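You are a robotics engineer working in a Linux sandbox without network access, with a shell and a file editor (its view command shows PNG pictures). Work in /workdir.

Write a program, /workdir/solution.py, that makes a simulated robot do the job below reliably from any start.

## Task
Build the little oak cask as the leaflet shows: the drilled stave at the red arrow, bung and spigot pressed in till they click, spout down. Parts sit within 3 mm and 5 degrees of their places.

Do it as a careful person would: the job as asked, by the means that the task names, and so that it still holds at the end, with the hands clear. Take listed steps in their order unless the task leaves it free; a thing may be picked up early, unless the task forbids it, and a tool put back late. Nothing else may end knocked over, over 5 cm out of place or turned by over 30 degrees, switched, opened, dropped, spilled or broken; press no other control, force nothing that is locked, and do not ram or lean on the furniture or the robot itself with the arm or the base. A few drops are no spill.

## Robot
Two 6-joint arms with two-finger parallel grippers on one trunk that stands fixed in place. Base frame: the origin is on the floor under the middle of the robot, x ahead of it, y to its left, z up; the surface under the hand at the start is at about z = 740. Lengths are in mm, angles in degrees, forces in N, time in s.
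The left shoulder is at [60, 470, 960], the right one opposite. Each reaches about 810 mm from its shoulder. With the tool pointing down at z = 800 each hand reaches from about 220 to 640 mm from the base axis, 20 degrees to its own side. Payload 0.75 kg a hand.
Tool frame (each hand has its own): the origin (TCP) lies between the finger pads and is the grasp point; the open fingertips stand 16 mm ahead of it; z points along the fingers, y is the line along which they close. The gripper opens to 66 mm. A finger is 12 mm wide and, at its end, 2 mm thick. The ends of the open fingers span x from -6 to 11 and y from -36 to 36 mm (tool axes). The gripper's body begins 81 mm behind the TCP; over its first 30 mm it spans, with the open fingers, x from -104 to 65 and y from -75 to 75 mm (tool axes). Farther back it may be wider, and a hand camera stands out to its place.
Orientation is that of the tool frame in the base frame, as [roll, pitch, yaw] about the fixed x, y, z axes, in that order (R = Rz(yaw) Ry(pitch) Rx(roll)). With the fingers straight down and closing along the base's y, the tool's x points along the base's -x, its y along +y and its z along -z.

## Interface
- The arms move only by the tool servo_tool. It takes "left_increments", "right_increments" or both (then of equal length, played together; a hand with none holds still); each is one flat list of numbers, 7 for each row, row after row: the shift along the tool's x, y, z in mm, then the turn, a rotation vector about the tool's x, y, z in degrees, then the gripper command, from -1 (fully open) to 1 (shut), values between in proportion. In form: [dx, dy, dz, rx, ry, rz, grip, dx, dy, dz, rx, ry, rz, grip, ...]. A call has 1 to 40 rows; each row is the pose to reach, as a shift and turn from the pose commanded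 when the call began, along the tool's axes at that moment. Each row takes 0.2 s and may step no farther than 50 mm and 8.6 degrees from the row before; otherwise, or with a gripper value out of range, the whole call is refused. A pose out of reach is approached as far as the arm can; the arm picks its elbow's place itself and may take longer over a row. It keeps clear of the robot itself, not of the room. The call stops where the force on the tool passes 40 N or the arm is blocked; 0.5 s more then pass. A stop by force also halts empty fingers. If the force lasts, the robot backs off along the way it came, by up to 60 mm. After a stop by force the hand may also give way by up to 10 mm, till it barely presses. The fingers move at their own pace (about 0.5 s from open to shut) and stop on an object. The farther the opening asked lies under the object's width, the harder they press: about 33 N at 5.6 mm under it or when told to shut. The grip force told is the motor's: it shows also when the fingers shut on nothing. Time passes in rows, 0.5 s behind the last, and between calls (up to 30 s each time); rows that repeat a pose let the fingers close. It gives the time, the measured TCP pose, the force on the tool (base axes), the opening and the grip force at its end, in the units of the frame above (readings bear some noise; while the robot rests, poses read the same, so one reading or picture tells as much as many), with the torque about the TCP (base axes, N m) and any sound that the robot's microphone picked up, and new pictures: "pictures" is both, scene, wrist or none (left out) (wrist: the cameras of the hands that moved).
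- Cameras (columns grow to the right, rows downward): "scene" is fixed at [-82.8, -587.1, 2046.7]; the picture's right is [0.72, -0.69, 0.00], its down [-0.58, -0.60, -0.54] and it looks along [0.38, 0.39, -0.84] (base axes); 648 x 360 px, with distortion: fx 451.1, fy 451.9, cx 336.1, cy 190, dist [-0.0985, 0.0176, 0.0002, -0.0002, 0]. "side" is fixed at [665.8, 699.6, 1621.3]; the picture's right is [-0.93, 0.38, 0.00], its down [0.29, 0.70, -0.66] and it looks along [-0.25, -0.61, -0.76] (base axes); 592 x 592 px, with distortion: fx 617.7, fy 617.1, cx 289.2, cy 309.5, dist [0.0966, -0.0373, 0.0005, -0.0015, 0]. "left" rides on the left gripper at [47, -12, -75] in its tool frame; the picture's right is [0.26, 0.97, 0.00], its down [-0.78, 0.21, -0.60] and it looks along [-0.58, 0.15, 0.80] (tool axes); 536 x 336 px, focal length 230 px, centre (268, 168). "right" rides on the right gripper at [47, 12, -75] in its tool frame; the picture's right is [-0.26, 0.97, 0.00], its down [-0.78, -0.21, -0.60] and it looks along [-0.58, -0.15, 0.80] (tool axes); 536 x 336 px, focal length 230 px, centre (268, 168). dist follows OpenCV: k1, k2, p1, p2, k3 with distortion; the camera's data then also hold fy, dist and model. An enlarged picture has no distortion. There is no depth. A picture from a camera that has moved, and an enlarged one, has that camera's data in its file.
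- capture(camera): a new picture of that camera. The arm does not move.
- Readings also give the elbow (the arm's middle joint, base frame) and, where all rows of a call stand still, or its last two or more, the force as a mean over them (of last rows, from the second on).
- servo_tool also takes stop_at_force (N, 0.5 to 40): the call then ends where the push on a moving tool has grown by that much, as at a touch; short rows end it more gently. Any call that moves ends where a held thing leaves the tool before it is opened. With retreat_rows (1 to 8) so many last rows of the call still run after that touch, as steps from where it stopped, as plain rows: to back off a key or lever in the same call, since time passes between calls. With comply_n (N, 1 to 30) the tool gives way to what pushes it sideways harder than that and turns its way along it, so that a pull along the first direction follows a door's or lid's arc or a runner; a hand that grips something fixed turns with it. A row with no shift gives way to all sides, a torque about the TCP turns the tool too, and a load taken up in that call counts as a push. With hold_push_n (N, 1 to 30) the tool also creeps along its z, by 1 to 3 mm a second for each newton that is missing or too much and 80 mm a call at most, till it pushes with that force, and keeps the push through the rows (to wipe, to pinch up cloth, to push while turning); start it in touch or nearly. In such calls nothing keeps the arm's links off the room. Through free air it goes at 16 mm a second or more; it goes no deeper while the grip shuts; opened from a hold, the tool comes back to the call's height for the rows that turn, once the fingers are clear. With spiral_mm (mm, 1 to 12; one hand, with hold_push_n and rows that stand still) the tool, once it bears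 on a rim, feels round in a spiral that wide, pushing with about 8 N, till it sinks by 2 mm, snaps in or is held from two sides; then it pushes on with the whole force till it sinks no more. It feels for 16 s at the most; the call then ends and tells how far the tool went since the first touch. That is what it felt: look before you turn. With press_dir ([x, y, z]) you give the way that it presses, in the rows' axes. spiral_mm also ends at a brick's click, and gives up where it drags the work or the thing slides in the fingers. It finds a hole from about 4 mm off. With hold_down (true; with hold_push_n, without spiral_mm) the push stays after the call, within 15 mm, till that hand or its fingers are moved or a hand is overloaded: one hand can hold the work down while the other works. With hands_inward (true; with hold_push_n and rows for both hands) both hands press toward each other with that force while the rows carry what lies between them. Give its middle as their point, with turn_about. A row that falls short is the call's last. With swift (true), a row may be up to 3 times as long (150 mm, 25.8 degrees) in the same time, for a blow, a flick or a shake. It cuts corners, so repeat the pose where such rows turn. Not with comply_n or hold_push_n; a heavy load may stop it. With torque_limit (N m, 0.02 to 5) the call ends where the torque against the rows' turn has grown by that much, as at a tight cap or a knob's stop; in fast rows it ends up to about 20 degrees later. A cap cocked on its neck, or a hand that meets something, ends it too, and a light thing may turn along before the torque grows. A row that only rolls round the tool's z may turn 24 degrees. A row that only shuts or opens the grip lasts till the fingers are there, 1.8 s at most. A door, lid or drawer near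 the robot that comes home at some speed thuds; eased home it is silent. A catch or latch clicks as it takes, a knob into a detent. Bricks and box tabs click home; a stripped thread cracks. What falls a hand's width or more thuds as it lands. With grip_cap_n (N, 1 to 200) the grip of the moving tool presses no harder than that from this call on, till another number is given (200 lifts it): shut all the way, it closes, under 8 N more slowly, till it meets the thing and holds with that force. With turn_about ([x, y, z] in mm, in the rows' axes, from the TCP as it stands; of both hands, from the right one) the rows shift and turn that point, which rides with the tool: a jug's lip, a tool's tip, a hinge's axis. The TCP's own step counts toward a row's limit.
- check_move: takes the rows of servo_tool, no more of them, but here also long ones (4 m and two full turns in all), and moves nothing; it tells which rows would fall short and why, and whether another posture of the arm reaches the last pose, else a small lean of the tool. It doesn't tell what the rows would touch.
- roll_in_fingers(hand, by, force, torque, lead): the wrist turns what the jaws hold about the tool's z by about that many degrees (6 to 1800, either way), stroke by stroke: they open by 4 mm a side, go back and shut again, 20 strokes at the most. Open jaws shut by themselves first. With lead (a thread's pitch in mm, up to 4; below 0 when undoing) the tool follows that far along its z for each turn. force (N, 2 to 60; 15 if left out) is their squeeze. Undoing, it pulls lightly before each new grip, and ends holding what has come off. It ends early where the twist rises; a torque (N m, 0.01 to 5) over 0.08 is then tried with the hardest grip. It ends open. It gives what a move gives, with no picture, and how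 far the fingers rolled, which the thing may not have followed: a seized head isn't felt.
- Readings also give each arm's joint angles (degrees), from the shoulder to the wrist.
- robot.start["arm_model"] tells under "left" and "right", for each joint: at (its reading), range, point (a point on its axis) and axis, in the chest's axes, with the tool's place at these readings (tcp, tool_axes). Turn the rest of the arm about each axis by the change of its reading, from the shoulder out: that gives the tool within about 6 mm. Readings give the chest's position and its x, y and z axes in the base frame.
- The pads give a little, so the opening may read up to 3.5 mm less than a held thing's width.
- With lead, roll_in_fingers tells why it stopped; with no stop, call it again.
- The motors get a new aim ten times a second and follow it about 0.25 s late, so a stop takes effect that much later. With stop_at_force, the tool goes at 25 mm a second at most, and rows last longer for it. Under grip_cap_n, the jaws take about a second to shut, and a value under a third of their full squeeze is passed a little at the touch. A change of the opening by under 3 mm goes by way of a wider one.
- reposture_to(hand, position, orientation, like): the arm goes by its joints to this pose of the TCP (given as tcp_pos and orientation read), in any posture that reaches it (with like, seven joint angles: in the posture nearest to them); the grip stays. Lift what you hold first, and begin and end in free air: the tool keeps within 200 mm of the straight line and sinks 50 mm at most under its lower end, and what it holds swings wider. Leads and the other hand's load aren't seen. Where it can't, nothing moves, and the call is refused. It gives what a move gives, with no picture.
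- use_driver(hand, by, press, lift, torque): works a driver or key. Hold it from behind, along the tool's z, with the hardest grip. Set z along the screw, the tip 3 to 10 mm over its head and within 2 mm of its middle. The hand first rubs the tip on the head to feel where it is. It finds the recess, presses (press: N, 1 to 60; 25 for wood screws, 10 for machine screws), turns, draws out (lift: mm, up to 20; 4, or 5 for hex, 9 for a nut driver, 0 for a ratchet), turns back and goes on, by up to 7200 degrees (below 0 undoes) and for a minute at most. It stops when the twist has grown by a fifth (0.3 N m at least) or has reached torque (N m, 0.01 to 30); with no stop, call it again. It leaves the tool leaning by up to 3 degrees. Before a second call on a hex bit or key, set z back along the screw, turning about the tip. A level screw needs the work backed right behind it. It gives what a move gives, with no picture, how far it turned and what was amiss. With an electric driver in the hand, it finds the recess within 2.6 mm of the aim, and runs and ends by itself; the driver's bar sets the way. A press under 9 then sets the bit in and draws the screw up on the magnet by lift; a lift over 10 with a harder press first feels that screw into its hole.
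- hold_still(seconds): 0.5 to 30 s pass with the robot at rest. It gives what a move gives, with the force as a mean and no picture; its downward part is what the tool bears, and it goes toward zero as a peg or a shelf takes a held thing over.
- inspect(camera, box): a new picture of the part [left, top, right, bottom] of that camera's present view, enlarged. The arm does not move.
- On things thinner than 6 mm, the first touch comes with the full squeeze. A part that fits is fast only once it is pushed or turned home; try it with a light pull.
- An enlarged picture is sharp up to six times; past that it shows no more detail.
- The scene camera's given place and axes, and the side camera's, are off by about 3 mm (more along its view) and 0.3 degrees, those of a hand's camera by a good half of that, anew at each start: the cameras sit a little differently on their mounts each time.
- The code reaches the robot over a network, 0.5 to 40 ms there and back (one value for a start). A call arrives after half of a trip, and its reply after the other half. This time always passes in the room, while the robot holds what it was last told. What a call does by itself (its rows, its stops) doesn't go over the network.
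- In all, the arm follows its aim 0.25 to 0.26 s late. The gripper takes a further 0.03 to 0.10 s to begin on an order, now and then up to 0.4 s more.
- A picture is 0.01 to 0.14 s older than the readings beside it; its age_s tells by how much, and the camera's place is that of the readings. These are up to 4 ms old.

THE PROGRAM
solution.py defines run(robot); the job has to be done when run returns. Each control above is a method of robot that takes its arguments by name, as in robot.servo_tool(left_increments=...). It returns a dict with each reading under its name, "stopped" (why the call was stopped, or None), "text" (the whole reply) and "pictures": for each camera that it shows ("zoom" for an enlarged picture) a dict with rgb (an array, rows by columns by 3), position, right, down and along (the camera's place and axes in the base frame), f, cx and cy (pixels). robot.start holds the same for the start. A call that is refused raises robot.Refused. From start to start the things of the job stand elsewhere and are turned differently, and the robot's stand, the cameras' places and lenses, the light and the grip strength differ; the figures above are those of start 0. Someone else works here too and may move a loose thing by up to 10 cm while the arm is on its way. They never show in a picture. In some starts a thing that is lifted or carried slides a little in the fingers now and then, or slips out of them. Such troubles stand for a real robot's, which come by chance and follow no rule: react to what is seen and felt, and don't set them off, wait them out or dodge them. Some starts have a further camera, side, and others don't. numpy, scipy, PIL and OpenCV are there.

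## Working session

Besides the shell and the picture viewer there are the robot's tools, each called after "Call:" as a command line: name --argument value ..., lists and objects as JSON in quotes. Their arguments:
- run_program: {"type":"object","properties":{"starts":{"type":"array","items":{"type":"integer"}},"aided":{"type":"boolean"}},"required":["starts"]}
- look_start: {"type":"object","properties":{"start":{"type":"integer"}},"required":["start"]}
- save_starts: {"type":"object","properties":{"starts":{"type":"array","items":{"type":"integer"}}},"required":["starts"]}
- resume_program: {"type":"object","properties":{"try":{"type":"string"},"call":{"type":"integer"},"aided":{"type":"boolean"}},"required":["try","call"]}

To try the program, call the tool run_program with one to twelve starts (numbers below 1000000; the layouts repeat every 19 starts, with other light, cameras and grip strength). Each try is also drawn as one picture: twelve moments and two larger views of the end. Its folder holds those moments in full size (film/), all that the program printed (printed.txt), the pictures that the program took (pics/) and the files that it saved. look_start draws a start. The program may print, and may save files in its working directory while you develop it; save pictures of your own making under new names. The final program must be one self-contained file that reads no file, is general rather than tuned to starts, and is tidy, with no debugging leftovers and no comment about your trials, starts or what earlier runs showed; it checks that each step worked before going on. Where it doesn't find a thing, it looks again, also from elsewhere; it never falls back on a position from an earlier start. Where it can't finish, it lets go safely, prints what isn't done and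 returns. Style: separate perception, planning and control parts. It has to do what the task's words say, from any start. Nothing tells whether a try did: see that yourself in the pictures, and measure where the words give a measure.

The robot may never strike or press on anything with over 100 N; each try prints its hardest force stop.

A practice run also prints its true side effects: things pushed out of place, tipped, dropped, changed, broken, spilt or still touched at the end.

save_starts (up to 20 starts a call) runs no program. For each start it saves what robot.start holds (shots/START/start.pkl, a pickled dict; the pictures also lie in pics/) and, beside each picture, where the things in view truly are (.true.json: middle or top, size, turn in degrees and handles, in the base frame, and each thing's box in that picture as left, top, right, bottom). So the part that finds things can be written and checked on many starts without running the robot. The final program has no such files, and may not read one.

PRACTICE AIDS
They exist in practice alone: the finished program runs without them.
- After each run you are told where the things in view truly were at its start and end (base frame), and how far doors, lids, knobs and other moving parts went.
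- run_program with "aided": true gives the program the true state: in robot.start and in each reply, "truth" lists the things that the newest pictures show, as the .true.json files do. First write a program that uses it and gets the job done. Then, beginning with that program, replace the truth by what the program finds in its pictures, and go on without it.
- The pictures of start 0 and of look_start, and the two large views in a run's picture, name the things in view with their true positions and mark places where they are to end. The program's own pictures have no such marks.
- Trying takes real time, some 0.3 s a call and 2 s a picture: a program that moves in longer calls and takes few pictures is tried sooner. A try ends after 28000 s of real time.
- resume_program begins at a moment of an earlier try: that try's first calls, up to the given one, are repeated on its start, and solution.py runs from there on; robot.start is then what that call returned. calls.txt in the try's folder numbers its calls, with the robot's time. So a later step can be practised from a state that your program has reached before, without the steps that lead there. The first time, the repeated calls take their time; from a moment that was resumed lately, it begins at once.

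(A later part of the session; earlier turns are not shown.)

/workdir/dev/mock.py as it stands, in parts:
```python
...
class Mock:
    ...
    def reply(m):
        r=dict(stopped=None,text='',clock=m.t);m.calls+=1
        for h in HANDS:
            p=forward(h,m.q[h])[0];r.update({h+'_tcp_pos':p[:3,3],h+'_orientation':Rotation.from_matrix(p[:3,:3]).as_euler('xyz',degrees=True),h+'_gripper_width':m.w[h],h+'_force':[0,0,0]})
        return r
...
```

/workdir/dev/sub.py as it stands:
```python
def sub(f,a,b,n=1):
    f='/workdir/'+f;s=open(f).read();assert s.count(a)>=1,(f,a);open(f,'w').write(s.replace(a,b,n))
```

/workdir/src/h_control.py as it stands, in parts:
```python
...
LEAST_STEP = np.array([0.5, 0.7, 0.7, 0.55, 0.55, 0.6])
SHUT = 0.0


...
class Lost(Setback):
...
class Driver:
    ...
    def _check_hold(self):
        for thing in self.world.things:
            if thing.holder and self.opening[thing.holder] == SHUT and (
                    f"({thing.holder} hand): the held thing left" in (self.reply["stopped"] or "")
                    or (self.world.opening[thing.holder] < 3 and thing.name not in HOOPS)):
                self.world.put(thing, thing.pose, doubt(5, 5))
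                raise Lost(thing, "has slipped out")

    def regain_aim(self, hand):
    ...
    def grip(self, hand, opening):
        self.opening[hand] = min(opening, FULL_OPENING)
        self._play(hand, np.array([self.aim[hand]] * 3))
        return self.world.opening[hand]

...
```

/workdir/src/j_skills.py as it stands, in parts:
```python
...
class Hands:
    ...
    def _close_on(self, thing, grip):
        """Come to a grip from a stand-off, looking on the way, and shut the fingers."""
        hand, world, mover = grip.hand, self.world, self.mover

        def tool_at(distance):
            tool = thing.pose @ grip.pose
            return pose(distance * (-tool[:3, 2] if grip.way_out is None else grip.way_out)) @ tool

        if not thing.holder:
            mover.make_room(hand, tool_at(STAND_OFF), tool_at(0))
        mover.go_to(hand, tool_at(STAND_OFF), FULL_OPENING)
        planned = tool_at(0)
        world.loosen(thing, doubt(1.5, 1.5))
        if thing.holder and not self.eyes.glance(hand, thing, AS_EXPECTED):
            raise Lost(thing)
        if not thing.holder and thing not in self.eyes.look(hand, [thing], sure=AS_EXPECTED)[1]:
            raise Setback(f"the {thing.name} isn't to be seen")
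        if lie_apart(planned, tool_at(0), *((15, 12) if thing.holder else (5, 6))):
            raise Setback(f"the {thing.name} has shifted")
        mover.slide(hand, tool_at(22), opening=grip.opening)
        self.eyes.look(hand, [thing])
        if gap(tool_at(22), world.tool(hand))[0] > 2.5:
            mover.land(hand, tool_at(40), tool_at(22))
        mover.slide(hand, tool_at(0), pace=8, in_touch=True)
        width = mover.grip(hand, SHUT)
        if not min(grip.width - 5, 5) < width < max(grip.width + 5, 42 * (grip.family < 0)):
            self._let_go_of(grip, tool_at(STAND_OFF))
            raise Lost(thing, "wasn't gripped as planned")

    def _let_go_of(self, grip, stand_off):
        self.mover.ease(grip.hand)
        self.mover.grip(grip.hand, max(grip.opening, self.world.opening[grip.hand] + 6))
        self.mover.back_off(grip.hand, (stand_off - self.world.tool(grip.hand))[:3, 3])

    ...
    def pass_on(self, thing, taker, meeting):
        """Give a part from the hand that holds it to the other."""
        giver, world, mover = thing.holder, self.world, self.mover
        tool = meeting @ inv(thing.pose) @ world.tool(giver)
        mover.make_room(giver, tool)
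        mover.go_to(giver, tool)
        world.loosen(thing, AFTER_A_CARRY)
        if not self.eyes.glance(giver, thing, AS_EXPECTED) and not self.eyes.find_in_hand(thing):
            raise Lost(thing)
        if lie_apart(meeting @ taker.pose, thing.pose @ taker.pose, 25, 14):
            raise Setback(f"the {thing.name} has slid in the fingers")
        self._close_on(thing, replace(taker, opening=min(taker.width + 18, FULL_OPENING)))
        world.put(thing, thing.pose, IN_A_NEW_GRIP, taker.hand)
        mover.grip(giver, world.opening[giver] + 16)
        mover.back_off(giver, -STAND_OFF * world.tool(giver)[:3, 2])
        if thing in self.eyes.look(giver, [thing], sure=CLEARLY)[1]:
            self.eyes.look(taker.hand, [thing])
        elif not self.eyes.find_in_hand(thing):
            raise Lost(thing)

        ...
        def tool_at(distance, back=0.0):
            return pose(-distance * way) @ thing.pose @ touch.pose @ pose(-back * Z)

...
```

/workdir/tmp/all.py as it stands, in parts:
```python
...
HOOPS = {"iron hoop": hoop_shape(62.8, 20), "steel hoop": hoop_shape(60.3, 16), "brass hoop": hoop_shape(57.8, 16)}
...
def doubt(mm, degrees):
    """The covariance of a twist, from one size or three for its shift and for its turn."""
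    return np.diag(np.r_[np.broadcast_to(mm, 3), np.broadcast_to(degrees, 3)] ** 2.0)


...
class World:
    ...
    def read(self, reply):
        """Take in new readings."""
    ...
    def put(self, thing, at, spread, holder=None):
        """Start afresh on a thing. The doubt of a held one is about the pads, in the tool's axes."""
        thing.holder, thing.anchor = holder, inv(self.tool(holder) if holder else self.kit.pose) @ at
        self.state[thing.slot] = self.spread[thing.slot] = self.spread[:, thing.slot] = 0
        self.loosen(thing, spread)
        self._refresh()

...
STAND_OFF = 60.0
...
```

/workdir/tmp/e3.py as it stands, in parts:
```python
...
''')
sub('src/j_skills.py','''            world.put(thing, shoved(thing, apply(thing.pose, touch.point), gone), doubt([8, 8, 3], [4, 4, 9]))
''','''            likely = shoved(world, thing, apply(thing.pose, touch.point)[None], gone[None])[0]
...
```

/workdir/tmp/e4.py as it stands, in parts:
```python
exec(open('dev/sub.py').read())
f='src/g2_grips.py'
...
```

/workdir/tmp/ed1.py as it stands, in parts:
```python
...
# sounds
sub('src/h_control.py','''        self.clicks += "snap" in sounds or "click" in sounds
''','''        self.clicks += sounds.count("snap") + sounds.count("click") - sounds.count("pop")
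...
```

```bash
cd /workdir && cat src/g1_plan.py; cat src/c_kit.py
```

```text
# ======================================================================================
# Planning: clearances, routes and viewpoints.
# ======================================================================================

FAR = 25.0
TRAVEL_CLEARANCE, ARM_MARGIN = 14.0, 15.0
JOINT_COST = np.array([1, 1, 1, 0.5, 0.6, 0.35])
REST = {"left": np.array([-15.0, -30, 105, 0, 85, 0]), "right": np.array([15.0, -30, 105, 0, 85, 0])}
SHOWING = {"left": np.array([-42.0, -3, 103, 0, 58, 0]), "right": np.array([42.0, -3, 103, 0, 58, 0])}


def clearance(shape, poses, obstacles, far=FAR):
    """For each pose of a shape, its least distance from the obstacles, up to far."""
    least = np.full(len(poses), far)
    middles = apply(poses, shape.centre)
    for obstacle in obstacles:
        margin = obstacle.margin
        near = np.flatnonzero(norm(middles - obstacle.centre) - margin < shape.radius + obstacle.shape.radius + far)
        if not len(near):
            continue
        relative = inv(obstacle.pose) @ poses[near]
        for piece in shape.bulk:
            centres = apply(relative, piece.centre)
            for solid in obstacle.shape.bulk:
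                close = (solid.distance(centres) - margin < piece.radius + least[near]) & (least[near] > -6 - margin)
                if close.any():
                    found = solid.distance(apply(relative[close], piece.skin)).min(1) - margin
                    least[near[close]] = np.minimum(least[near[close]], found)
    return least


def hand_clearance(tools, opening, obstacles):
    """The room around a hand at each pose; its body has to keep farther off than its fingers."""
    fingers = [clearance(FINGERS[side], tools @ pose(np.multiply.outer(side * opening / 2, Y)), obstacles)
               for side in (1, -1)]
    return np.min([*fingers, clearance(PALM, tools, obstacles, FAR + 6) - 6], 0)


class Planner:
    def __init__(self, world):
        self.world = world
        self.random = np.random.default_rng(1)
        self.unseen_height = STAVE_HEIGHT

    def room(self, without=()):
        """The floor, and then everything else that is in nobody's hand."""
        kit = self.world.kit
        return [Body("floor", FLOOR, kit.pose), Body("fixtures", FIXTURES, kit.pose), Body("walls", WALLS, kit.pose),
                *[thing for thing in self.world.things if thing.holder is None and thing not in (kit, *without)]]

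    def other_arm(self, hand):
        """The other arm and what that holds."""
        return [body.grown(ARM_MARGIN) for body in self.world.arm(OTHER[hand])] + self.world.held_by(OTHER[hand])

    def surroundings(self, hand):
        return self.room() + self.other_arm(hand)

    def forearms(self, hand, joints):
        return arm_bodies(hand, *self.world.reach(hand, joints), 0)[3].pose

    def arm_clearance(self, hand, joints, obstacles, opening=None, laden=True):
        """The room around the arm and what it holds, in each of these postures."""
        world = self.world
        opening = world.opening[hand] if opening is None else opening
        tools = world.reach(hand, joints)[0]
        gaps = [hand_clearance(tools, opening, obstacles + [STAND]),
                clearance(LIMB, self.forearms(hand, joints), obstacles, FAR + 10) - 10]
        gaps += [clearance(thing.shape, tools @ inv(world.tool(hand)) @ thing.pose, obstacles + [STAND])
                 for thing in world.held_by(hand) if laden]
        return np.min(gaps, 0)

    def headroom(self, hand, joints):
        """How far the hand and what it holds stay above the height that unseen things may reach."""
        world = self.world
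        bodies = hand_bodies(hand, world.tool(hand), FULL_OPENING) + world.held_by(hand)
        corners = np.vstack([apply(inv(world.tool(hand)) @ body.pose, body.shape.corners) for body in bodies])
        return apply(world.reach(hand, joints)[0], corners)[..., 2].min(-1) - world.kit.pose[2, 3] - self.unseen_height

    def line(self, hand, tools):
        """Postures that lead the tool straight through these poses, or None if there are none."""
        steps = []
        for a, b in zip([self.world.tool(hand), *tools], tools):
            mm, degrees = gap(a, b)
            count = int(max(mm / 12, degrees / 4)) + 1
            steps += list(nudged(a, np.outer(np.arange(1, count + 1) / count, twist_between(a, b))))
        joints = np.vstack([self.world.joints[hand], self.world.posture(hand, np.array(steps))])
        smooth = np.abs(np.diff(joints, axis=0)).max() < 25
        return joints[1:] if smooth and room_to_move(joints[1:]).min() > -4 else None

    def route(self, hand, goal, opening=None):
        """Postures that lead to the goal clear of everything, or None."""
        start, obstacles = self.world.joints[hand], self.surroundings(hand)
        ends = np.array([start, goal])
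        tight = np.minimum(self.arm_clearance(hand, ends, obstacles, opening), TRAVEL_CLEARANCE) - 1.5
        end_tools, low = self.world.reach(hand, ends)[0], self.headroom(hand, ends) - 6

        def passable(a, b):
            steps = np.linspace(a, b, int(np.abs((b - a) * JOINT_COST).sum() / 2.5) + 3)
            away = norm(self.world.reach(hand, steps)[0][:, None, :3, 3] - end_tools[:, :3, 3])
            away = np.maximum(away - 15, 0)
            return ((self.headroom(hand, steps) >= np.minimum((low + away / 3).min(1), 0)).all()
                    and (self.arm_clearance(hand, steps, obstacles, opening)
                         >= np.minimum((tight + away / 5).min(1), TRAVEL_CLEARANCE)).all())

        if passable(start, goal):
            return ends[1:]
        backed = [pose(up * Z) @ tool @ pose(-back * Z) for tool in end_tools
                  for up, back in ((0, 50), (50, 0), (120, 0), (50, 70), (200, 0), (120, 120))]
        between = start + self.random.random((40, 1)) * (goal - start)
        between += self.random.normal([0, -18, 0, 0, 0, 0], [12, 14, 18, 20, 20, 25], (40, 6))
        stops = np.vstack([self.world.posture(hand, np.array(backed)), between, REST[hand]])
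        stops = np.clip(stops, JOINT_LOW, JOINT_HIGH)
        stops = np.vstack([ends, stops[self.arm_clearance(hand, stops, obstacles, opening) >= tight.min()]])
        costs, known = norm((stops[:, None] - stops) * JOINT_COST) + 5, set()
        costs[0, 1] = costs[1, 0] = np.inf
        for _ in range(150):
            before = dijkstra(costs, indices=1, return_predecessors=True)[1]
            if before[0] < 0:
                break
            way = [0]
            while way[-1] != 1:
                way.append(before[way[-1]])
            for a, b in zip(way, way[1:]):
                if (a, b) not in known and not passable(stops[a], stops[b]):
                    costs[a, b] = costs[b, a] = np.inf
                    break
                known.add((a, b))
            else:
                return stops[way[1:]]
        return None

    def way_out(self, hand, count=60):
        """The straight move that gains the arm most room, or None if it has room enough."""
        world, obstacles = self.world, self.surroundings(hand)
        ways = 70 * unit(self.random.normal(size=(count, 3)) + Z)
        joints = world.posture(hand, pose(np.multiply.outer([0, 0.1, 0.25, 0.45, 0.7, 1], ways)) @ world.tool(hand))
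        room = self.arm_clearance(hand, joints.reshape(-1, 6), obstacles).reshape(-1, count)
        worth = 2 * room[1:].min(0) + room.mean(0) + 5 * np.minimum(room_to_move(joints).min(0), 0)
        return ways[worth.argmax()] if room[0, 0] < TRAVEL_CLEARANCE else None

    def viewpoint(self, hand, points, known, scenery, obstacles, distances, elevations, opening=FULL_OPENING):
        """The posture from which the hand's camera adds most to what is known of the points.

        known holds each point's information matrix. Returns (posture, gain) or None.
        """
        world, count = self.world, 3500
        weight = 1 / np.trace(known, axis1=1, axis2=2)
        targets = points[self.random.choice(len(points), count, p=weight / weight.sum())]
        steep = np.radians(self.random.uniform(*elevations, count))[:, None]
        looks = heading(self.random.uniform(-180, 180, count)) * np.cos(steep) - Z * np.sin(steep)
        eyes = targets - looks * self.random.uniform(*distances, count)[:, None]
        in_picture = np.c_[self.random.uniform([-0.3, -0.5], [0.5, -0.05], (count, 2)), np.ones(count)]
        cameras = frame(eyes, looks, self.random.normal(size=(count, 3))) @ inv(frame(0 * Z, in_picture, Y))
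        joints = world.posture(hand, cameras @ inv(world.mount(hand)))
        usable = np.flatnonzero((room_to_move(joints) > 5) & (np.abs(joints[:, 3]) < 115))
        usable = usable[self.headroom(hand, joints[usable]) > 0][:300]
        joints, cameras = joints[usable], cameras[usable]
        local = apply(inv(cameras), points)
        seen = (np.abs(local[..., :2]) < local[..., 2:] * [1.05, 0.66]).all(-1)
        own = hand_bodies(hand, inv(world.mount(hand)), opening)[1:]
        own += [Body(hand, thing.shape, inv(world.camera(hand)) @ thing.pose) for thing in world.held_by(hand)]
        seen[seen] = ~hidden_by(own, np.zeros(3), local[seen], 2.0)
        eyes, spots = np.broadcast_arrays(cameras[:, None, :3, 3], points)
        seen[seen] = ~hidden_by(scenery, eyes[seen], spots[seen])
        gains = (np.linalg.slogdet(known + bearing_information(eyes, spots) * seen[..., None, None])[1]
                 - np.linalg.slogdet(known)[1]).mean(1)
        effort = norm((joints - world.joints[hand]) * JOINT_COST)
        order = np.argsort(-gains * (1 - effort / 900))
        for batch in np.array_split(order, 8):
            if len(batch):
                free = batch[self.arm_clearance(hand, joints[batch], obstacles, opening) >= FAR]
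                if len(free):
                    return joints[free[0]], gains[free[0]]
        return None


def bearing_information(eyes, points):
    """What a look from each eye tells of each point's place, in units of a look from 300 mm."""
    rays = points - eyes
    across = np.eye(3) - unit(rays)[..., None] * unit(rays)[..., None, :]
    return across * (300 / np.maximum(norm(rays), 150))[..., None, None] ** 2


# ======================================================================================
# The shapes of the kit and of the robot.
# ======================================================================================

# The kit's own frame has its origin in the middle of the base, just under the slots' chamfers.
BASE_TOP, MAT_LEVEL, TABLE_LEVEL, TABLE_EDGE = 0.7, -39.3, -49.3, -239.7
SLOT_RADIUS, TAP_SLOT = 52.6, 180
STAVE_HEIGHT, TENON_LENGTH, STAVE_INSIDE = 150, 14, -7.1
STAVE_STEPS = ((62.8, 0, 17), (60.2, 17, 73), (57.6, 73, 123.3), (55, 123.3, 150))
TAP_HOLE = np.array([7.6, 0, 54.6])
RACK_SLOTS = np.array([[x, 244.5 + 54 * k, -21.8] for x in (-69.9, 35.2) for k in range(-2, 3)])
STICK_HOLDER, SPIGOT_REST = np.array([-160, 243, -36.0]), np.array([-134.4, 0, -10.1])


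def kit_shapes():
    """The kit as the cameras see it; the base, racks and holders alone; the mat and the table alone."""
    slot = rectangle(3.75, 9.25, 0) + SLOT_RADIUS * X
    marks = [(apply(turn(36 * k * Z), slot), Z) for k in range(10)]
    marks += [(circle(9.4, 0, 16), Z), (np.array([[-62, 0, 0], [-72, 9.5, 0], [-72, -9.5, 0]]), Z),
              (rectangle(154.2, 409.7, MAT_LEVEL) - 45.5 * X, Z), (circle(8.8, -17.8, 16) + [-160, 187.1, 0], Z)]
    solids = [lathe([(71.9, 0), (71.9, -19.8)], 20, 9), box(-79.6, 79.6, -79.6, 79.6, MAT_LEVEL, -19.8),
              box(-180, -140, 165.2, 265, MAT_LEVEL, -17.8), box(-159.3, -135.5, -11.8, 11.8, MAT_LEVEL, -17.8)]
    solids += [box(x - 17.9, x + 17.9, 109.4, 378.9, MAT_LEVEL, -21.8) for x in set(RACK_SLOTS[:, 0])]
    marks += [(rectangle(4, 9.7, 0) + slot, Z) for slot in RACK_SLOTS]
    marks += [(np.array([[TABLE_EDGE, y, TABLE_LEVEL] for y in (-440, 440)]), np.array([Z, -Z]))]
    blocks = [box(-199.7, 108.7, -409.7, 409.7, TABLE_LEVEL, MAT_LEVEL),
              box(TABLE_EDGE, 600, -900, 900, TABLE_LEVEL - 40, TABLE_LEVEL)]
    return Shape(solids, marks, blocks, 4), Shape(blocks=solids), Shape(blocks=blocks)


def leaflet_shape():
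    """An A3 sheet that leans back on its stand; the origin is the middle of its lower edge."""
    sheet = apply(turn(30 * Y), box(0, 2, -210, 210, 0, 297))
    stand = np.vstack([apply(turn(30 * Y), box(4, 5, -190, 190, 10, 200)), box(10, 190, -200, 200, 0, 1)])
    return Shape([sheet], blocks=[stand], spacing=10)


def tap_hole_marks():
    return [(apply(pose([x, 0, TAP_HOLE[2]], rot(90 * Y)), circle(radius, 0, 14)), np.sign(x) * X)
            for x, radius in ((STAVE_INSIDE, 5.5), (TAP_HOLE[0], 5.1), (TAP_HOLE[0], 9.5))]


def stave_shape(marks=()):
    """x points out of the cask and z up; the origin is in the shoulder, over the tenon."""
    solids = [box(-3.5, 3.5, -9, 9, -TENON_LENGTH, 0)]
    for radius, low, high in STAVE_STEPS:
        section = np.vstack([radius * heading(np.linspace(-17.4, 17.4, 7)) - SLOT_RADIUS * X,
                             [[STAVE_INSIDE, -14.2, 0], [STAVE_INSIDE, 14.2, 0]]])
        solids.append(np.vstack([section + low * Z, section + high * Z]))
    middle = np.array([[0, y, z] for y in (-7, 7) for z in (10, 35, 80, 110, 140)])
    return Shape(solids, marks, bulk=[np.vstack(solids[1:]), solids[0]],
                 patches=[(middle + STAVE_INSIDE * X, -X, -0.5), (middle + 5 * X, X, 0.3)])


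def stick_shape():
    """The origin is in the foot; the top end has no grooves."""
    return Shape([lathe([(8.6, 0), (8.6, 120)], 20)], spacing=2.5,
                 patches=[(circle(8.6, z, 6), circle(1, 0, 6), -0.4) for z in range(25, 120, 20)])


def hoop_shape(radius, height, wall=2.1):
    """The origin is in the middle of the lower rim."""
    pieces = [np.array([r * heading(15.0 * (k + j)) + z * Z for r in (radius - wall + 0.5, radius - 0.1)
                        for j in (0, 1) for z in (0, height)]) for k in range(24)]
    outward = circle(1, 0, 60, 3)
    rims = [(circle(radius, height, 60), Z), (circle(radius - wall, height, 60), Z),
            (circle(radius, 0, 60), outward), (circle(radius - wall, 0, 60), -outward)]
    return Shape(marks=rims, blocks=pieces, spacing=7, bulk=[np.vstack(pieces[k:k + 2]) for k in range(0, 24, 2)])


def lid_shape():
    """The origin is in the underside of the rim."""
    return Shape([lathe([(43, -8), (43, 0)], 32), lathe([(55.2, 0), (55.2, 7.3)], 40),
                  lathe([(20, 7.3), (20, 23)])], [(circle(8.9, 23, 16), Z)], patches=[(circle(42, 7.3, 12), Z, 0.4)])


def bung_shape():
    """The origin is in the underside of the head."""
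    return Shape([lathe([(6.9, -15), (8.5, -12.2), (8.5, 0)], 20),
                  lathe([(13.9, 0), (13.9, 11.7), (12.2, 14.1)])], spacing=2,
                 patches=[(circle(6, 14.1, 4), Z, -0.3), (circle(13.9, 6, 8), circle(1, 0, 8), -0.3),
                          (circle(8.5, -9, 8), circle(1, 0, 8), 0.3)])


def spigot_shape():
    """The plug points along x from the origin; the spout points down."""
    body, handle = (-39.3, 0, -7.6, 7.6, -7.6, 7.6), (-32.2, -6.8, -2.8, 2.8, 13.3, 21.9)
    round_parts = [apply(turn(90 * Y), lathe([(4.8, 0), (4.8, 9.8), (3.6, 13.2)], 16)),
                   lathe([(4.9, -7.4), (3.85, -24)], 16) - 30.7 * X, lathe([(3.3, 7), (3.3, 14)], 16) - 19.6 * X]
    return Shape([rounded_box(1.3, *body), rounded_box(1, *handle), *round_parts], spacing=2,
                 bulk=[box(*body), box(*handle), *round_parts[:2]])


def finger_solid(side, *sections):
    """A piece of a finger in the tool's frame, from cross-sections (z, least x, most x, least y, most y)."""
    return np.array([(x, side * y, z) for z, x0, x1, y0, y1 in sections for x in (x0, x1) for y in (y0, y1)])


def finger_shape(side):
    tip, knuckle = (15.5, -1, 8.8, 0, 1.8), (-42, -22.5, 26, 3.5, 26)
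    return Shape(blocks=[finger_solid(side, tip, (0, -6.8, 13.4, 0, 8.3), knuckle),
                         finger_solid(side, knuckle, (-56, -28, 30, 4.5, 30), (-81, -18, 22, 4, 40))])


def open_fingers_shape():
    """The edges by which a hand's camera finds its own place on the hand."""
    def both(*sections):
        return [finger_solid(side, *sections) + side * FULL_OPENING / 2 * Y for side in (1, -1)]

    knuckle, window = (-40, -11, 22.3, 0, 17), np.array([[4.5, 0, -5.1], [14.1, 0, -40], [-2.2, 0, -40]])
    return Shape(both((15.5, -1, 8.8, 0, 1.8), knuckle),
                 [(window + side * FULL_OPENING / 2 * Y, -side * Y) for side in (1, -1)],
                 both(knuckle, (-52, -14, 31, 0, 23), (-81, -14, 31, 0, 36)), 1.5)


FULL_OPENING = 66.0
PAD, FINGERTIPS = np.array([2.5, 0, 6]), box(-1, 8.8, -1.8, 1.8, 15.5, 15.5)
KIT, FIXTURES, FLOOR = kit_shapes()
MAT = Shape(blocks=[FLOOR.solids[0].corners])
WALLS = Shape(blocks=[box(-900, 600, -760, -715, -100, 1000), box(545, 600, -760, 900, -100, 1000)])
LEAFLET, OPEN_FINGERS = leaflet_shape(), open_fingers_shape()
STAVE, TAP_STAVE, STICK = stave_shape(), stave_shape(tap_hole_marks()), stick_shape()
TAP_HOLE_ONLY = Shape(marks=tap_hole_marks(), blocks=[box(-6, 6, -9, 9, 45, 64)])
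HOOPS = {"iron hoop": hoop_shape(62.8, 20), "steel hoop": hoop_shape(60.3, 16), "brass hoop": hoop_shape(57.8, 16)}
LID, BUNG, SPIGOT = lid_shape(), bung_shape(), spigot_shape()
# What is left of a part without the end that goes into a hole.
CORES = {STAVE: Shape(blocks=[STAVE.bulk[0].corners]), STICK: Shape(blocks=[lathe([(8.6, 21), (8.6, 120)])]),
         BUNG: Shape(blocks=[BUNG.solids[1].corners]), SPIGOT: Shape(blocks=[SPIGOT.bulk[0].corners])}
FINGERS = {side: finger_shape(side) for side in (1, -1)}
RAIL = np.vstack([box(-19, 22, -76, 76, -110, -77), box(-36, 30, -15, 15, -110, -77)])
BRACKET = np.array([[x, y, z] for y in (-24, 24) for x, z in ((-30, -110), (-104, -91), (-117, -120), (-108, -145), (-30, -145))])
PALM = Shape(blocks=[RAIL, box(-30, 32, -40, 40, -150, -110), BRACKET,
                     box(30, 63, -24, 24, -95, -65), box(-30, 30, -32, 32, -225, -150)])
LIMB = Shape(blocks=[box(-32, 32, -32, 32, -20, 320)])
STAND = Body("stand", Shape(blocks=[box(-300, 170, -600, 600, 770, 835), box(0, 120, 410, 530, 835, 1000),
                                    box(0, 120, -530, -410, 835, 1000)]), np.eye(4))
```

```bash
cd /workdir && cat > tmp/e1.py <<'EOF'
exec(open('dev/sub.py').read())
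sub('src/h_control.py','''            if thing.holder and self.opening[thing.holder] == SHUT and (
                    f"({thing.holder} hand): the held thing left" in (self.reply["stopped"] or "")
                    or (self.world.opening[thing.holder] < 3 and thing.name not in HOOPS)):
                self.world.put(thing, thing.pose, doubt(5, 5))
                raise Lost(thing, "has slipped out")
''','''            if thing.holder and self.opening[thing.holder] == SHUT:
                has_slipped = f"({thing.holder} hand): the held thing left" in (self.reply["stopped"] or "")
                if has_slipped if thing.name in HOOPS else self.world.opening[thing.holder] < EMPTY:
                    self.world.put(thing, thing.pose, doubt(5, 5))
                    raise Lost(thing, "has slipped out")
                if has_slipped:
                    raise Lost(thing, "has slid in the fingers")
''')
sub('src/h_control.py','SHUT = 0.0\n','SHUT, EMPTY = 0.0, 3.0\n')
sub('src/j_skills.py','''        width = mover.grip(hand, SHUT)
        if not min(grip.width - 5, 5) < width < max(grip.width + 5, 42 * (grip.family < 0)):
            self._let_go_of(grip, tool_at(STAND_OFF))
            raise Lost(thing, "wasn't gripped as planned")
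''','''        if not self._shut(grip):
            self._let_go_of(grip, tool_at(STAND_OFF))
            raise Lost(thing, "wasn't gripped as planned")

    def _shut(self, grip):
        """Returns whether the fingers hold as planned; if they pull the part from the other hand, any hold will do."""
        try:
            width = self.mover.grip(grip.hand, SHUT)
        except Lost:
            return self.mover.grip(grip.hand, SHUT) > EMPTY
        return min(grip.width - 5, 5) < width < max(grip.width + 5, 42 * (grip.family < 0))
''')
sub('src/j_skills.py','''        mover.grip(giver, world.opening[giver] + 16)
''','''        if world.opening[giver] > EMPTY:
            mover.grip(giver, world.opening[giver] + 16)
''')
EOF
python tmp/e1.py; cat dev/lib.py; cat dev/shove.py | head -40; cat dev/show.py; grep -nE "PRINT|take |shove|drag|heard|END" runs/028_start69/log.txt | sed -n 1,60p | cut -c1-220 | tail -32; echo; grep -nE "PRINT|take |shove|drag|heard|END" runs/024_start50/log.txt | cut -c1-220 | tail -28
```

```text
import os
os.environ['OPENBLAS_NUM_THREADS']='1'
import glob,pickle,time,sys,json
exec(compile(''.join(open(f).read() for f in sorted(glob.glob('/workdir/src/*.py'))),'/workdir/tmp/all.py','exec'))
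open('/workdir/tmp/all.py','w').write(''.join(open(f).read() for f in sorted(glob.glob('/workdir/src/*.py'))))
np.set_printoptions(precision=2,suppress=True,linewidth=170)
exec(open('/workdir/dev/draw.py').read())
def truth(s):
    out={}
    for f in glob.glob(f'/workdir/shots/{s%19}/pics/*.true.json'):
        for t in json.load(open(f))['things']: out[t['name'],tuple(t['centre'])]=t
    return list(out.values())
def true_base(s):
    return [np.array(t['centre'][:2]+[789.5])-[-160,243,0] for t in truth(s) if t['name']=='charred stick'][0]
exec(open('dev/lib.py').read());exec(open('dev/ck.py').read());exec(open('dev/fake.py').read())
tiles=[]
def draw(w,t,seq):
    im=np.full((420,360,3),255,np.uint8)
    def px(p): p=apply(inv(w.kit.pose),p);return np.c_[(480-p[:,1])*.8,(290-p[:,0])*.8+20].astype(np.int32)
    def poly(p,c,th=1): q=px(p);cv2.polylines(im,[cv2.convexHull(q)],True,c,th)
    poly(apply(w.kit.pose,MAT.corners),(0,160,0))
    for s_ in FIXTURES.solids:poly(apply(w.kit.pose,s_.corners),(150,150,150))
    for o in w.things[1:]:
        if o is not t:poly(apply(o.pose,o.shape.corners),(200,200,200))
    for k,(p,tl,sh) in enumerate(seq):
        c=[(0,0,0),(255,0,0),(0,0,255),(200,0,200),(0,150,150),(150,150,0),(0,0,0)][k]
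        poly(apply(p,t.shape.corners),c)
        if tl is not None:
            a=apply(tl,np.array([[4,0,15.5],[4,0,-40]]));q=px(np.vstack([a,a[:1]+sh]));cv2.line(im,tuple(q[0]),tuple(q[1]),c,3);cv2.arrowedLine(im,tuple(q[0]),tuple(q[2]),c,1)
    tiles.append(im)
def trial(w,t,tag):
    P=Planner(w);P.unseen_height=12;G=GripPlanner(P);T=TouchPlanner(G);seq=[];out=[]
    for k in range(6):
        t0=time.time();c=min([g.cost for g in G.ways_to_take(t,[],most=6000)],default=99);out.append(f'c{c:.1f} a{T.awkwardness(t,t.pose[None])[0]:.1f} borne{int(G.is_borne(t))}')
        tc=T.shove(t,1 if c<99 else .3) if c>AWKWARD+.5*k else None
        if not tc:seq.append((t.pose,None,None));break
        sh=t.pose[:3,:3]@tc.shift;seq.append((t.pose,t.pose@tc.pose,sh));out.append(f'[{tc.hand[0]} {norm(sh):.0f}mm tilt{angle((t.pose@tc.pose)[:3,2],-Z):.0f} room{room_to_move(w.posture(tc.hand,t.pose@tc.pose)):.0f} {time.time()-t0:.0f}s]')
        w.put(t,shoved(t,apply(t.pose,tc.point),sh),doubt(1,1))
    print(tag,*out,flush=True);draw(w,t,seq)
for s,xy in ((7,(93,183)),(9,(185,111)),(14,(105,216)),(15,(106,227))):
    w=fake_world(s);t=min(w.things,key=lambda t:norm(apply(inv(w.kit.pose),t.centre)[:2]-xy))
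    w.things=[x for x in w.things if 'stave' not in x.name or x is t];trial(w,t,s)
for r,c in (('022_start26',700),('022_start28',590),('022_start33',860),('022_start34',790),('023_start45',640),('023_start45',730),('023_start37',640),('023_start52',689)):
    f=sorted(x for x in glob.glob(f'runs/{r}/ck*.pkl') if int(x[-8:-4])>=c)[0]
    w=load_ck(f).world;t=[t for t in w.named('stave') if not t.seated][0];trial(w,t,r)
cv2.imwrite('tmp/m.png',np.vstack([np.hstack(tiles[:4]),np.hstack(tiles[4:8]),np.hstack(tiles[8:])])[...,::-1])
# show.py run name v1 v2 ... : crops around a thing with its supposed outline
exec(open('/workdir/dev/lib.py').read())
run,name=sys.argv[1:3];ims=[];L=[]
for a in sys.argv[3:]:
    v=load_view(f'{run}/v{int(a):03d}.pkl');T=v.d['things']
    B=[Body(n,KIT if n=='kit' else LEAFLET if n=='leaflet' else KINDS[n].shape,p) for n,p,h in T]
    sel=[b for b,(n,p,h) in zip(B,T) if name=='all' and n not in('kit','leaflet') or n==name or (name=='held' and h)]
    g=np.clip(255*(v.rgb/255.)**0.7,0,255).astype(np.uint8);v.rgb=g
    sc=536/v.size[0]
    im=draw(v,sel,sc=sc*1.0,others=[b for b in B if b not in sel]) if os.environ.get('RAW') is None else cv2.resize(g[:,:,::-1],None,fx=sc,fy=sc)
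    ims.append(im[:400]);L.append(f"{a} {v.d['name']}")
sheet(ims,3,labels=L)
61:  67  159.4    14  take stick@[-161.  243.   25.] G(left,w17,o35,c0.0,f13,p[-1.  2. 62.],y[-0.87 -0.5   0.  ],z[ 0.35 -0.61 -0.71])
114: 122  244.8    19  take tap stave@[-64. 191.  48.] G(left,w9,o28,c0.0,f412,p[ -2.   0. 135.],y[1. 0. 0.],z[ 0.    0.5  -0.87])
155: 160  301.5    22  take stave@[-71. 244.  48.] G(left,w15,o33,c0.6,f132,p[ 0.  0. 30.],y[1. 0. 0.],z[ 0.   -0.71 -0.71])
194: 194  354.9    27  take stave@[ 35. 188.  44.] G(left,w12,o30,c0.0,f353,p[ -1.   0. 110.],y[-1. -0. -0.],z[ 0.  1. -0.])
268: 273  495.4    36  take stave@[-70. 298.  47.] G(left,w9,o28,c0.0,f407,p[ -2.   0. 135.],y[-1. -0.  0.],z[ 0.   -0.26 -0.97])
316: 324  594.0    48  take stave@[-67. 124. -13.] G(right,w17,o48,c4.3,f-1,p[ 5.  6. 10.],y[ 0.8  -0.59  0.12],z[-0.59 -0.71  0.39])
361: 370  682.8    53  take stave@[ -4. 383. -17.] G(left,w36,o54,c0.2,f241,p[ 8.  0. 58.],y[0. 1. 0.],z[-1.  0. -0.])
406: 417  765.1    59  take stave@[ -6. 363. -34.] G(left,w33,o51,c0.2,f434,p[ -2.   0. 137.],y[ 0. -1.  0.],z[ 0.71  0.   -0.71])
469: 482  865.7    68  take stave@[151. 278. -35.] G(left,w38,o56,c0.5,f-1,p[13.  0. 13.],y[ 0.01 -1.    0.03],z[-0.75  0.01  0.66])
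530: 540  957.9    74  take stave@[156. 336. -36.] G(left,w36,o54,c0.2,f176,p[ 7.  0. 28.],y[0. 1. 0.],z[-0.87  0.    0.5 ])
532: 542  961.6    74  PRINT Setback: the stave isn't to be seen.
541: 551  975.4    77  PRINT Setback: the stave isn't where it was.
559: 573 1041.6    81  take stave@[233. 308. -44.] G(left,w38,o57,c1.0,f-1,p[11. -1. 13.],y[-0.09 -0.99  0.07],z[-0.8   0.12  0.59])
581: 598 1087.3    85  PRINT Setback: no way for the right arm.
612: 625 1121.5   123  shove stave@[179. 184. -35.] T(left,p[-17.  -5. -31.],s[ 27. -15.  74.],z[-0.91 -0.41  0.  ])
625: 642 1178.0   125  take stave@[186. 193. -34.] G(left,w38,o53,c3.6,f-1,p[12.  5. 16.],y[ 0.17 -0.97  0.15],z[-0.97 -0.2  -0.16])
631: 651 1194.2   126  PRINT Setback: the stave wasn't gripped as planned.
651: 680 1260.1   136  PRINT Setback: no stave is to be seen.
662: 695 1295.6   142  PRINT Setback: no stave is to be seen.
673: 710 1337.3   147  PRINT Setback: no stave is to be seen.
684: 725 1371.2   152  PRINT Setback: no stave is to be seen.
695: 740 1406.4   158  PRINT Setback: no stave is to be seen.
706: 755 1443.8   164  PRINT Setback: no stave is to be seen.
717: 770 1477.0   169  PRINT Setback: no stave is to be seen.
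728: 785 1515.0   175  PRINT Setback: no stave is to be seen.
739: 801 1555.0   179  PRINT Setback: no stave is to be seen.
750: 816 1586.2   185  PRINT Setback: no stave is to be seen.
769: 840 1650.4   189  PRINT Setback: the stave isn't where it was.
791: 868 1727.3   201  PRINT Setback: no stave is to be seen.
793: 868 1727.3   201  END 292 MB 2192 s {'capture': (245, 224), 'reposture_to': (2, 1), 'servo_tool': (429, 1552), 'inspect': (192, 180)} 2 2 {'OPENBLAS_NUM_THREADS': '1', 'OMP_NUM_THREADS': '1'}

375: 398  854.6   186  take stave@[ -4. 384. -16.] G(left,w33,o51,c0.2,f452,p[  3.   0. 135.],y[ 0. -1. -0.],z[-1.  0. -0.])
428: 455  978.4   221  take stave@[ -15. -380.  -31.] G(right,w36,o54,c0.2,f174,p[ 8.  0. 29.],y[0. 1. 0.],z[-0.97  0.    0.26])
490: 522 1122.4   254  take stave@[ -6. 365. -34.] G(left,w33,o51,c0.2,f434,p[ -2.   0. 137.],y[ 0. -1.  0.],z[ 0.71  0.   -0.71])
547: 584 1242.8   284  take stave@[151. 278. -34.] G(left,w38,o56,c0.5,f-1,p[13.  0. 13.],y[ 0.01 -1.    0.03],z[-0.75  0.01  0.66])
590: 630 1335.4   306  take stave@[157. 337. -36.] G(left,w36,o54,c0.2,f177,p[ 7.  0. 28.],y[-0. -1. -0.],z[-0.87  0.    0.5 ])
600: 640 1363.2   312   TEXT heard: thud, thud
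602: 640 1363.2   312  PRINT Setback: the stave has slipped out.
606: 641 1367.2   312    TEXT heard: thud
620: 661 1412.7   344  shove stave@[127. -86. -37.] T(right,p[  5. -28. 124.],s[-5. 70. -1.],z[ 0.81 -0.17 -0.56])
635: 683 1475.2   358  take stave@[180. 184. -35.] G(left,w36,o44,c4.1,f-1,p[ 9.  4. 66.],y[ 0.27 -0.96 -0.05],z[-0.9  -0.27  0.35])
641: 693 1496.8   359  PRINT Setback: the stave wasn't gripped as planned.
658: 714 1564.4   379  take stave@[138. -92. -40.] G(right,w33,o56,c2.7,f-1,p[ -7.  -1. 138.],y[ 0.01 -0.97 -0.25],z[ 0.62  0.2  -0.76])
717: 778 1705.9   423  shove stave@[207. 174. -45.] T(left,p[  8.   0. -34.],s[-0. 27. 77.],z[ 0.74 -0.67  0.08])
729: 794 1736.5   430  shove stave@[205. 174. -45.] T(left,p[  9.   3. -24.],s[-2. 21. 50.],z[ 0.7  -0.71 -0.01])
742: 811 1771.5   437  PRINT Setback: the stave can be neither gripped nor pushed.
749: 817 1783.4   442  shove stave@[207. 175. -44.] T(left,p[  7.  -6. -33.],s[-0. 22. 50.],z[ 0.71 -0.69 -0.11])
763: 837 1820.1   449  shove stave@[217. 184. -46.] T(left,p[  8. -18. -19.],s[-7. 54. 58.],z[ 0.79 -0.5   0.35])
778: 858 1869.7   457  shove stave@[224. 190. -47.] T(left,p[  8. -24. -14.],s[-4. 47. 36.],z[ 0.73 -0.47  0.49])
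793: 878 1913.0   467  shove stave@[229. 193. -46.] T(left,p[  8. -24. -24.],s[-6. 63. 56.],z[ 0.81 -0.49  0.32])
808: 898 1950.0   477  take stave@[236. 199. -45.] G(left,w38,o63,c5.3,f-1,p[-3.  1.  3.],y[-0.06  0.95  0.32],z[ 0.69 -0.19  0.7 ])
818: 912 1993.1   487  PRINT Setback: the stave isn't where it was.
826: 918 2008.6   492  PRINT Setback: the stave isn't where it was.
834: 924 2024.6   496  PRINT Setback: the stave isn't where it was.
854: 948 2099.3   517  take stave@[-23. 471. -39.] G(left,w34,o52,c0.3,f365,p[ -1.   0. 110.],y[-0. -1.  0.],z[1. 0. 0.])
924:1016 2268.8   564  take iron hoop@[  84. -410.  -33.] G(right,w3,o21,c0.4,f2,p[45. 41. 22.],y[0.71 0.71 0.  ],z[ 0.5  -0.5  -0.71])
935:1027 2295.6   567  PRINT Setback: the iron hoop has slipped out.
952:1048 2344.6   579  take iron hoop@[  84. -319.  -30.] G(right,w3,o21,c0.4,f15,p[ 54. -28.  22.],y[-0.87  0.5  -0.  ],z[ 0.35  0.61 -0.71])
993:1083 2397.6   587  END 344 MB 6006 s {'capture': (284, 462), 'reposture_to': (4, 5), 'servo_tool': (550, 4274), 'inspect': (245, 483)} 2 2 {'OPENBLAS_NUM_THREADS': '1', 'OMP_NUM_THREADS': '1'}
```

```bash
cd /workdir && sed -n 604,634p runs/028_start69/log.txt | cut -c1-200; grep -lE "" runs/0*_start12/log.txt runs/0*_start31/log.txt 2>/dev/null
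```

```text
 618 1113.8    87   v306 scene f2802 | kit 190/0.56/190 d0.1,0.0
 619 1113.8    87   v307 side f3662 | kit 60/0.51/61 d0.0,0.0
 619 1113.8    87   miss fit stave 4 views 136/0.52/509 [0.29 0.91 0.51] home
 619 1113.8    87  == CK stave S(-144) seated 10
 619 1113.8    88  check_on stave@[179. 186. -33.]
 621 1117.9    88   v308 left f230 | kit 42/0.67/42 d4.0,0.3 | stave 59/0.54/58 d4.2,8.6
 622 1117.9    88   v309 left f480 | kit 15/0.91/8 d0.6,0.1 | stave 76/0.65/75 d0.9,0.6
 624 1121.5    88   v310 left f230 | kit 13/0.94/4 d0.3,0.2 | stave 39/0.50/40 d3.5,0.4
 625 1121.5   123  shove stave@[179. 184. -35.] T(left,p[-17.  -5. -31.],s[ 27. -15.  74.],z[-0.91 -0.41  0.  ])
 625 1121.5   123   v311 left f526 | kit 6/0.83/5 d0.1,0.0 | stave 59/0.56/59 d0.7,0.5
 627 1156.0   123   v312 left f230 | kit 62/0.62/62 d1.0,0.2 | stave 24/0.43/25 d2.1,0.3
 628 1157.6   123   grip left 0.0 -> 0.0 F [-1.8, 0.3, 1.4]
 630 1159.7   123   v313 left f230 | kit 43/0.75/43 d0.9,0.1
 633 1165.8   123  check_on stave@[180. 185. -34.] 2
 635 1168.2   123   v314 left f230 | kit 14/0.84/14 d0.7,0.1 | stave 50/0.55/40 d10.6,3.3
 636 1168.2   123   v315 left f531 | kit NO 1/0.92/1 | stave 77/0.62/76 d1.2,0.4
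 638 1172.4   123   v316 left f230 | kit 126/0.66/126 d0.9,0.3 | stave 55/0.65/55 d0.6,0.3
 639 1172.4   123  v317 left f529 | kit 24/0.72/24 d0.8,0.1 | stave 71/0.70/70 d0.6,0.3
 639 1172.4   123  == CK stave S(-144) seated 10
 639 1172.4   124  check_on stave@[186. 193. -35.]
 641 1178.0   124   v318 left f230 | kit 13/0.77/7 d0.6,0.1 | stave 42/0.51/43 d0.8,0.8
 642 1178.0   125  take stave@[186. 193. -34.] G(left,w38,o53,c3.6,f-1,p[12.  5. 16.],y[ 0.17 -0.97  0.15],z[-0.97 -0.2  -0.16])
 642 1178.0   125   v319 left f480 | kit NO 3/0.93/3 | stave 59/0.56/59 d0.3,0.8
 644 1183.4   126   v320 left f230 | kit 14/0.93/4 d0.8,0.2 | stave 50/0.57/50 d1.2,1.6
 646 1185.5   126   v321 left f230 | kit 10/0.88/9 d0.8,0.1 | stave 61/0.59/61 d0.3,0.3
 648 1189.0   126   grip left 0.0 -> 0.1 F [1.5, -1.0, 0.5]
 650 1191.8   126   grip left 52.7 -> 53.3 F [-2.5, 0.8, -1.2]
 651 1194.2   126  PRINT Setback: the stave wasn't gripped as planned.
 651 1194.2   126  recover stave@[185. 193. -34.]
 651 1194.2   126   forget stave@[185. 193. -34.]
 651 1194.2   126   take_stock . . 5 .
runs/023_start31/log.txt
```

```bash
cd /workdir && timeout 200 python -u dev/show.py runs/028_start69 stave 308 309 310 311 312 313 315 317 320 && grep -nE "PRINT|take |shove|drag|heard|END" runs/023_start31/log.txt | cut -c1-220 | tail -22
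```

```text
60:  66  166.6    37  take stick@[-161.  245.   25.] G(left,w17,o35,c0.0,f13,p[-1. -2. 62.],y[ 0.87 -0.5   0.  ],z[ 0.35  0.61 -0.71])
74:  85  202.8    41  PRINT Setback: the stick has slid in the fingers.
154: 182  370.7    76  PRINT Setback: no tap stave is to be seen.
202: 252  524.8   105  PRINT Setback: no tap stave is to be seen.
252: 321  657.2   145  PRINT Setback: no tap stave is to be seen.
301: 391  825.0   179  PRINT Setback: no tap stave is to be seen.
351: 462  990.8   213  PRINT Setback: no tap stave is to be seen.
399: 533 1144.5   245  PRINT Setback: no tap stave is to be seen.
450: 603 1305.3   281  PRINT Setback: no tap stave is to be seen.
507: 685 1486.2   315  PRINT Setback: no tap stave is to be seen.
563: 767 1663.1   351  PRINT Setback: no tap stave is to be seen.
619: 852 1857.4   384  PRINT Setback: no tap stave is to be seen.
676: 934 2030.1   423  PRINT Setback: no tap stave is to be seen.
728:1011 2219.1   461  PRINT Setback: no tap stave is to be seen.
781:1087 2378.3   487  PRINT Setback: no tap stave is to be seen.
783:1087 2378.3   487  END 236 MB 3619 s {'capture': (359, 462), 'reposture_to': (2, 2), 'servo_tool': (414, 1956), 'inspect': (312, 412)} 2 2 {'OPENBLAS_NUM_THREADS': '1', 'OMP_NUM_THREADS': '1'}
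```

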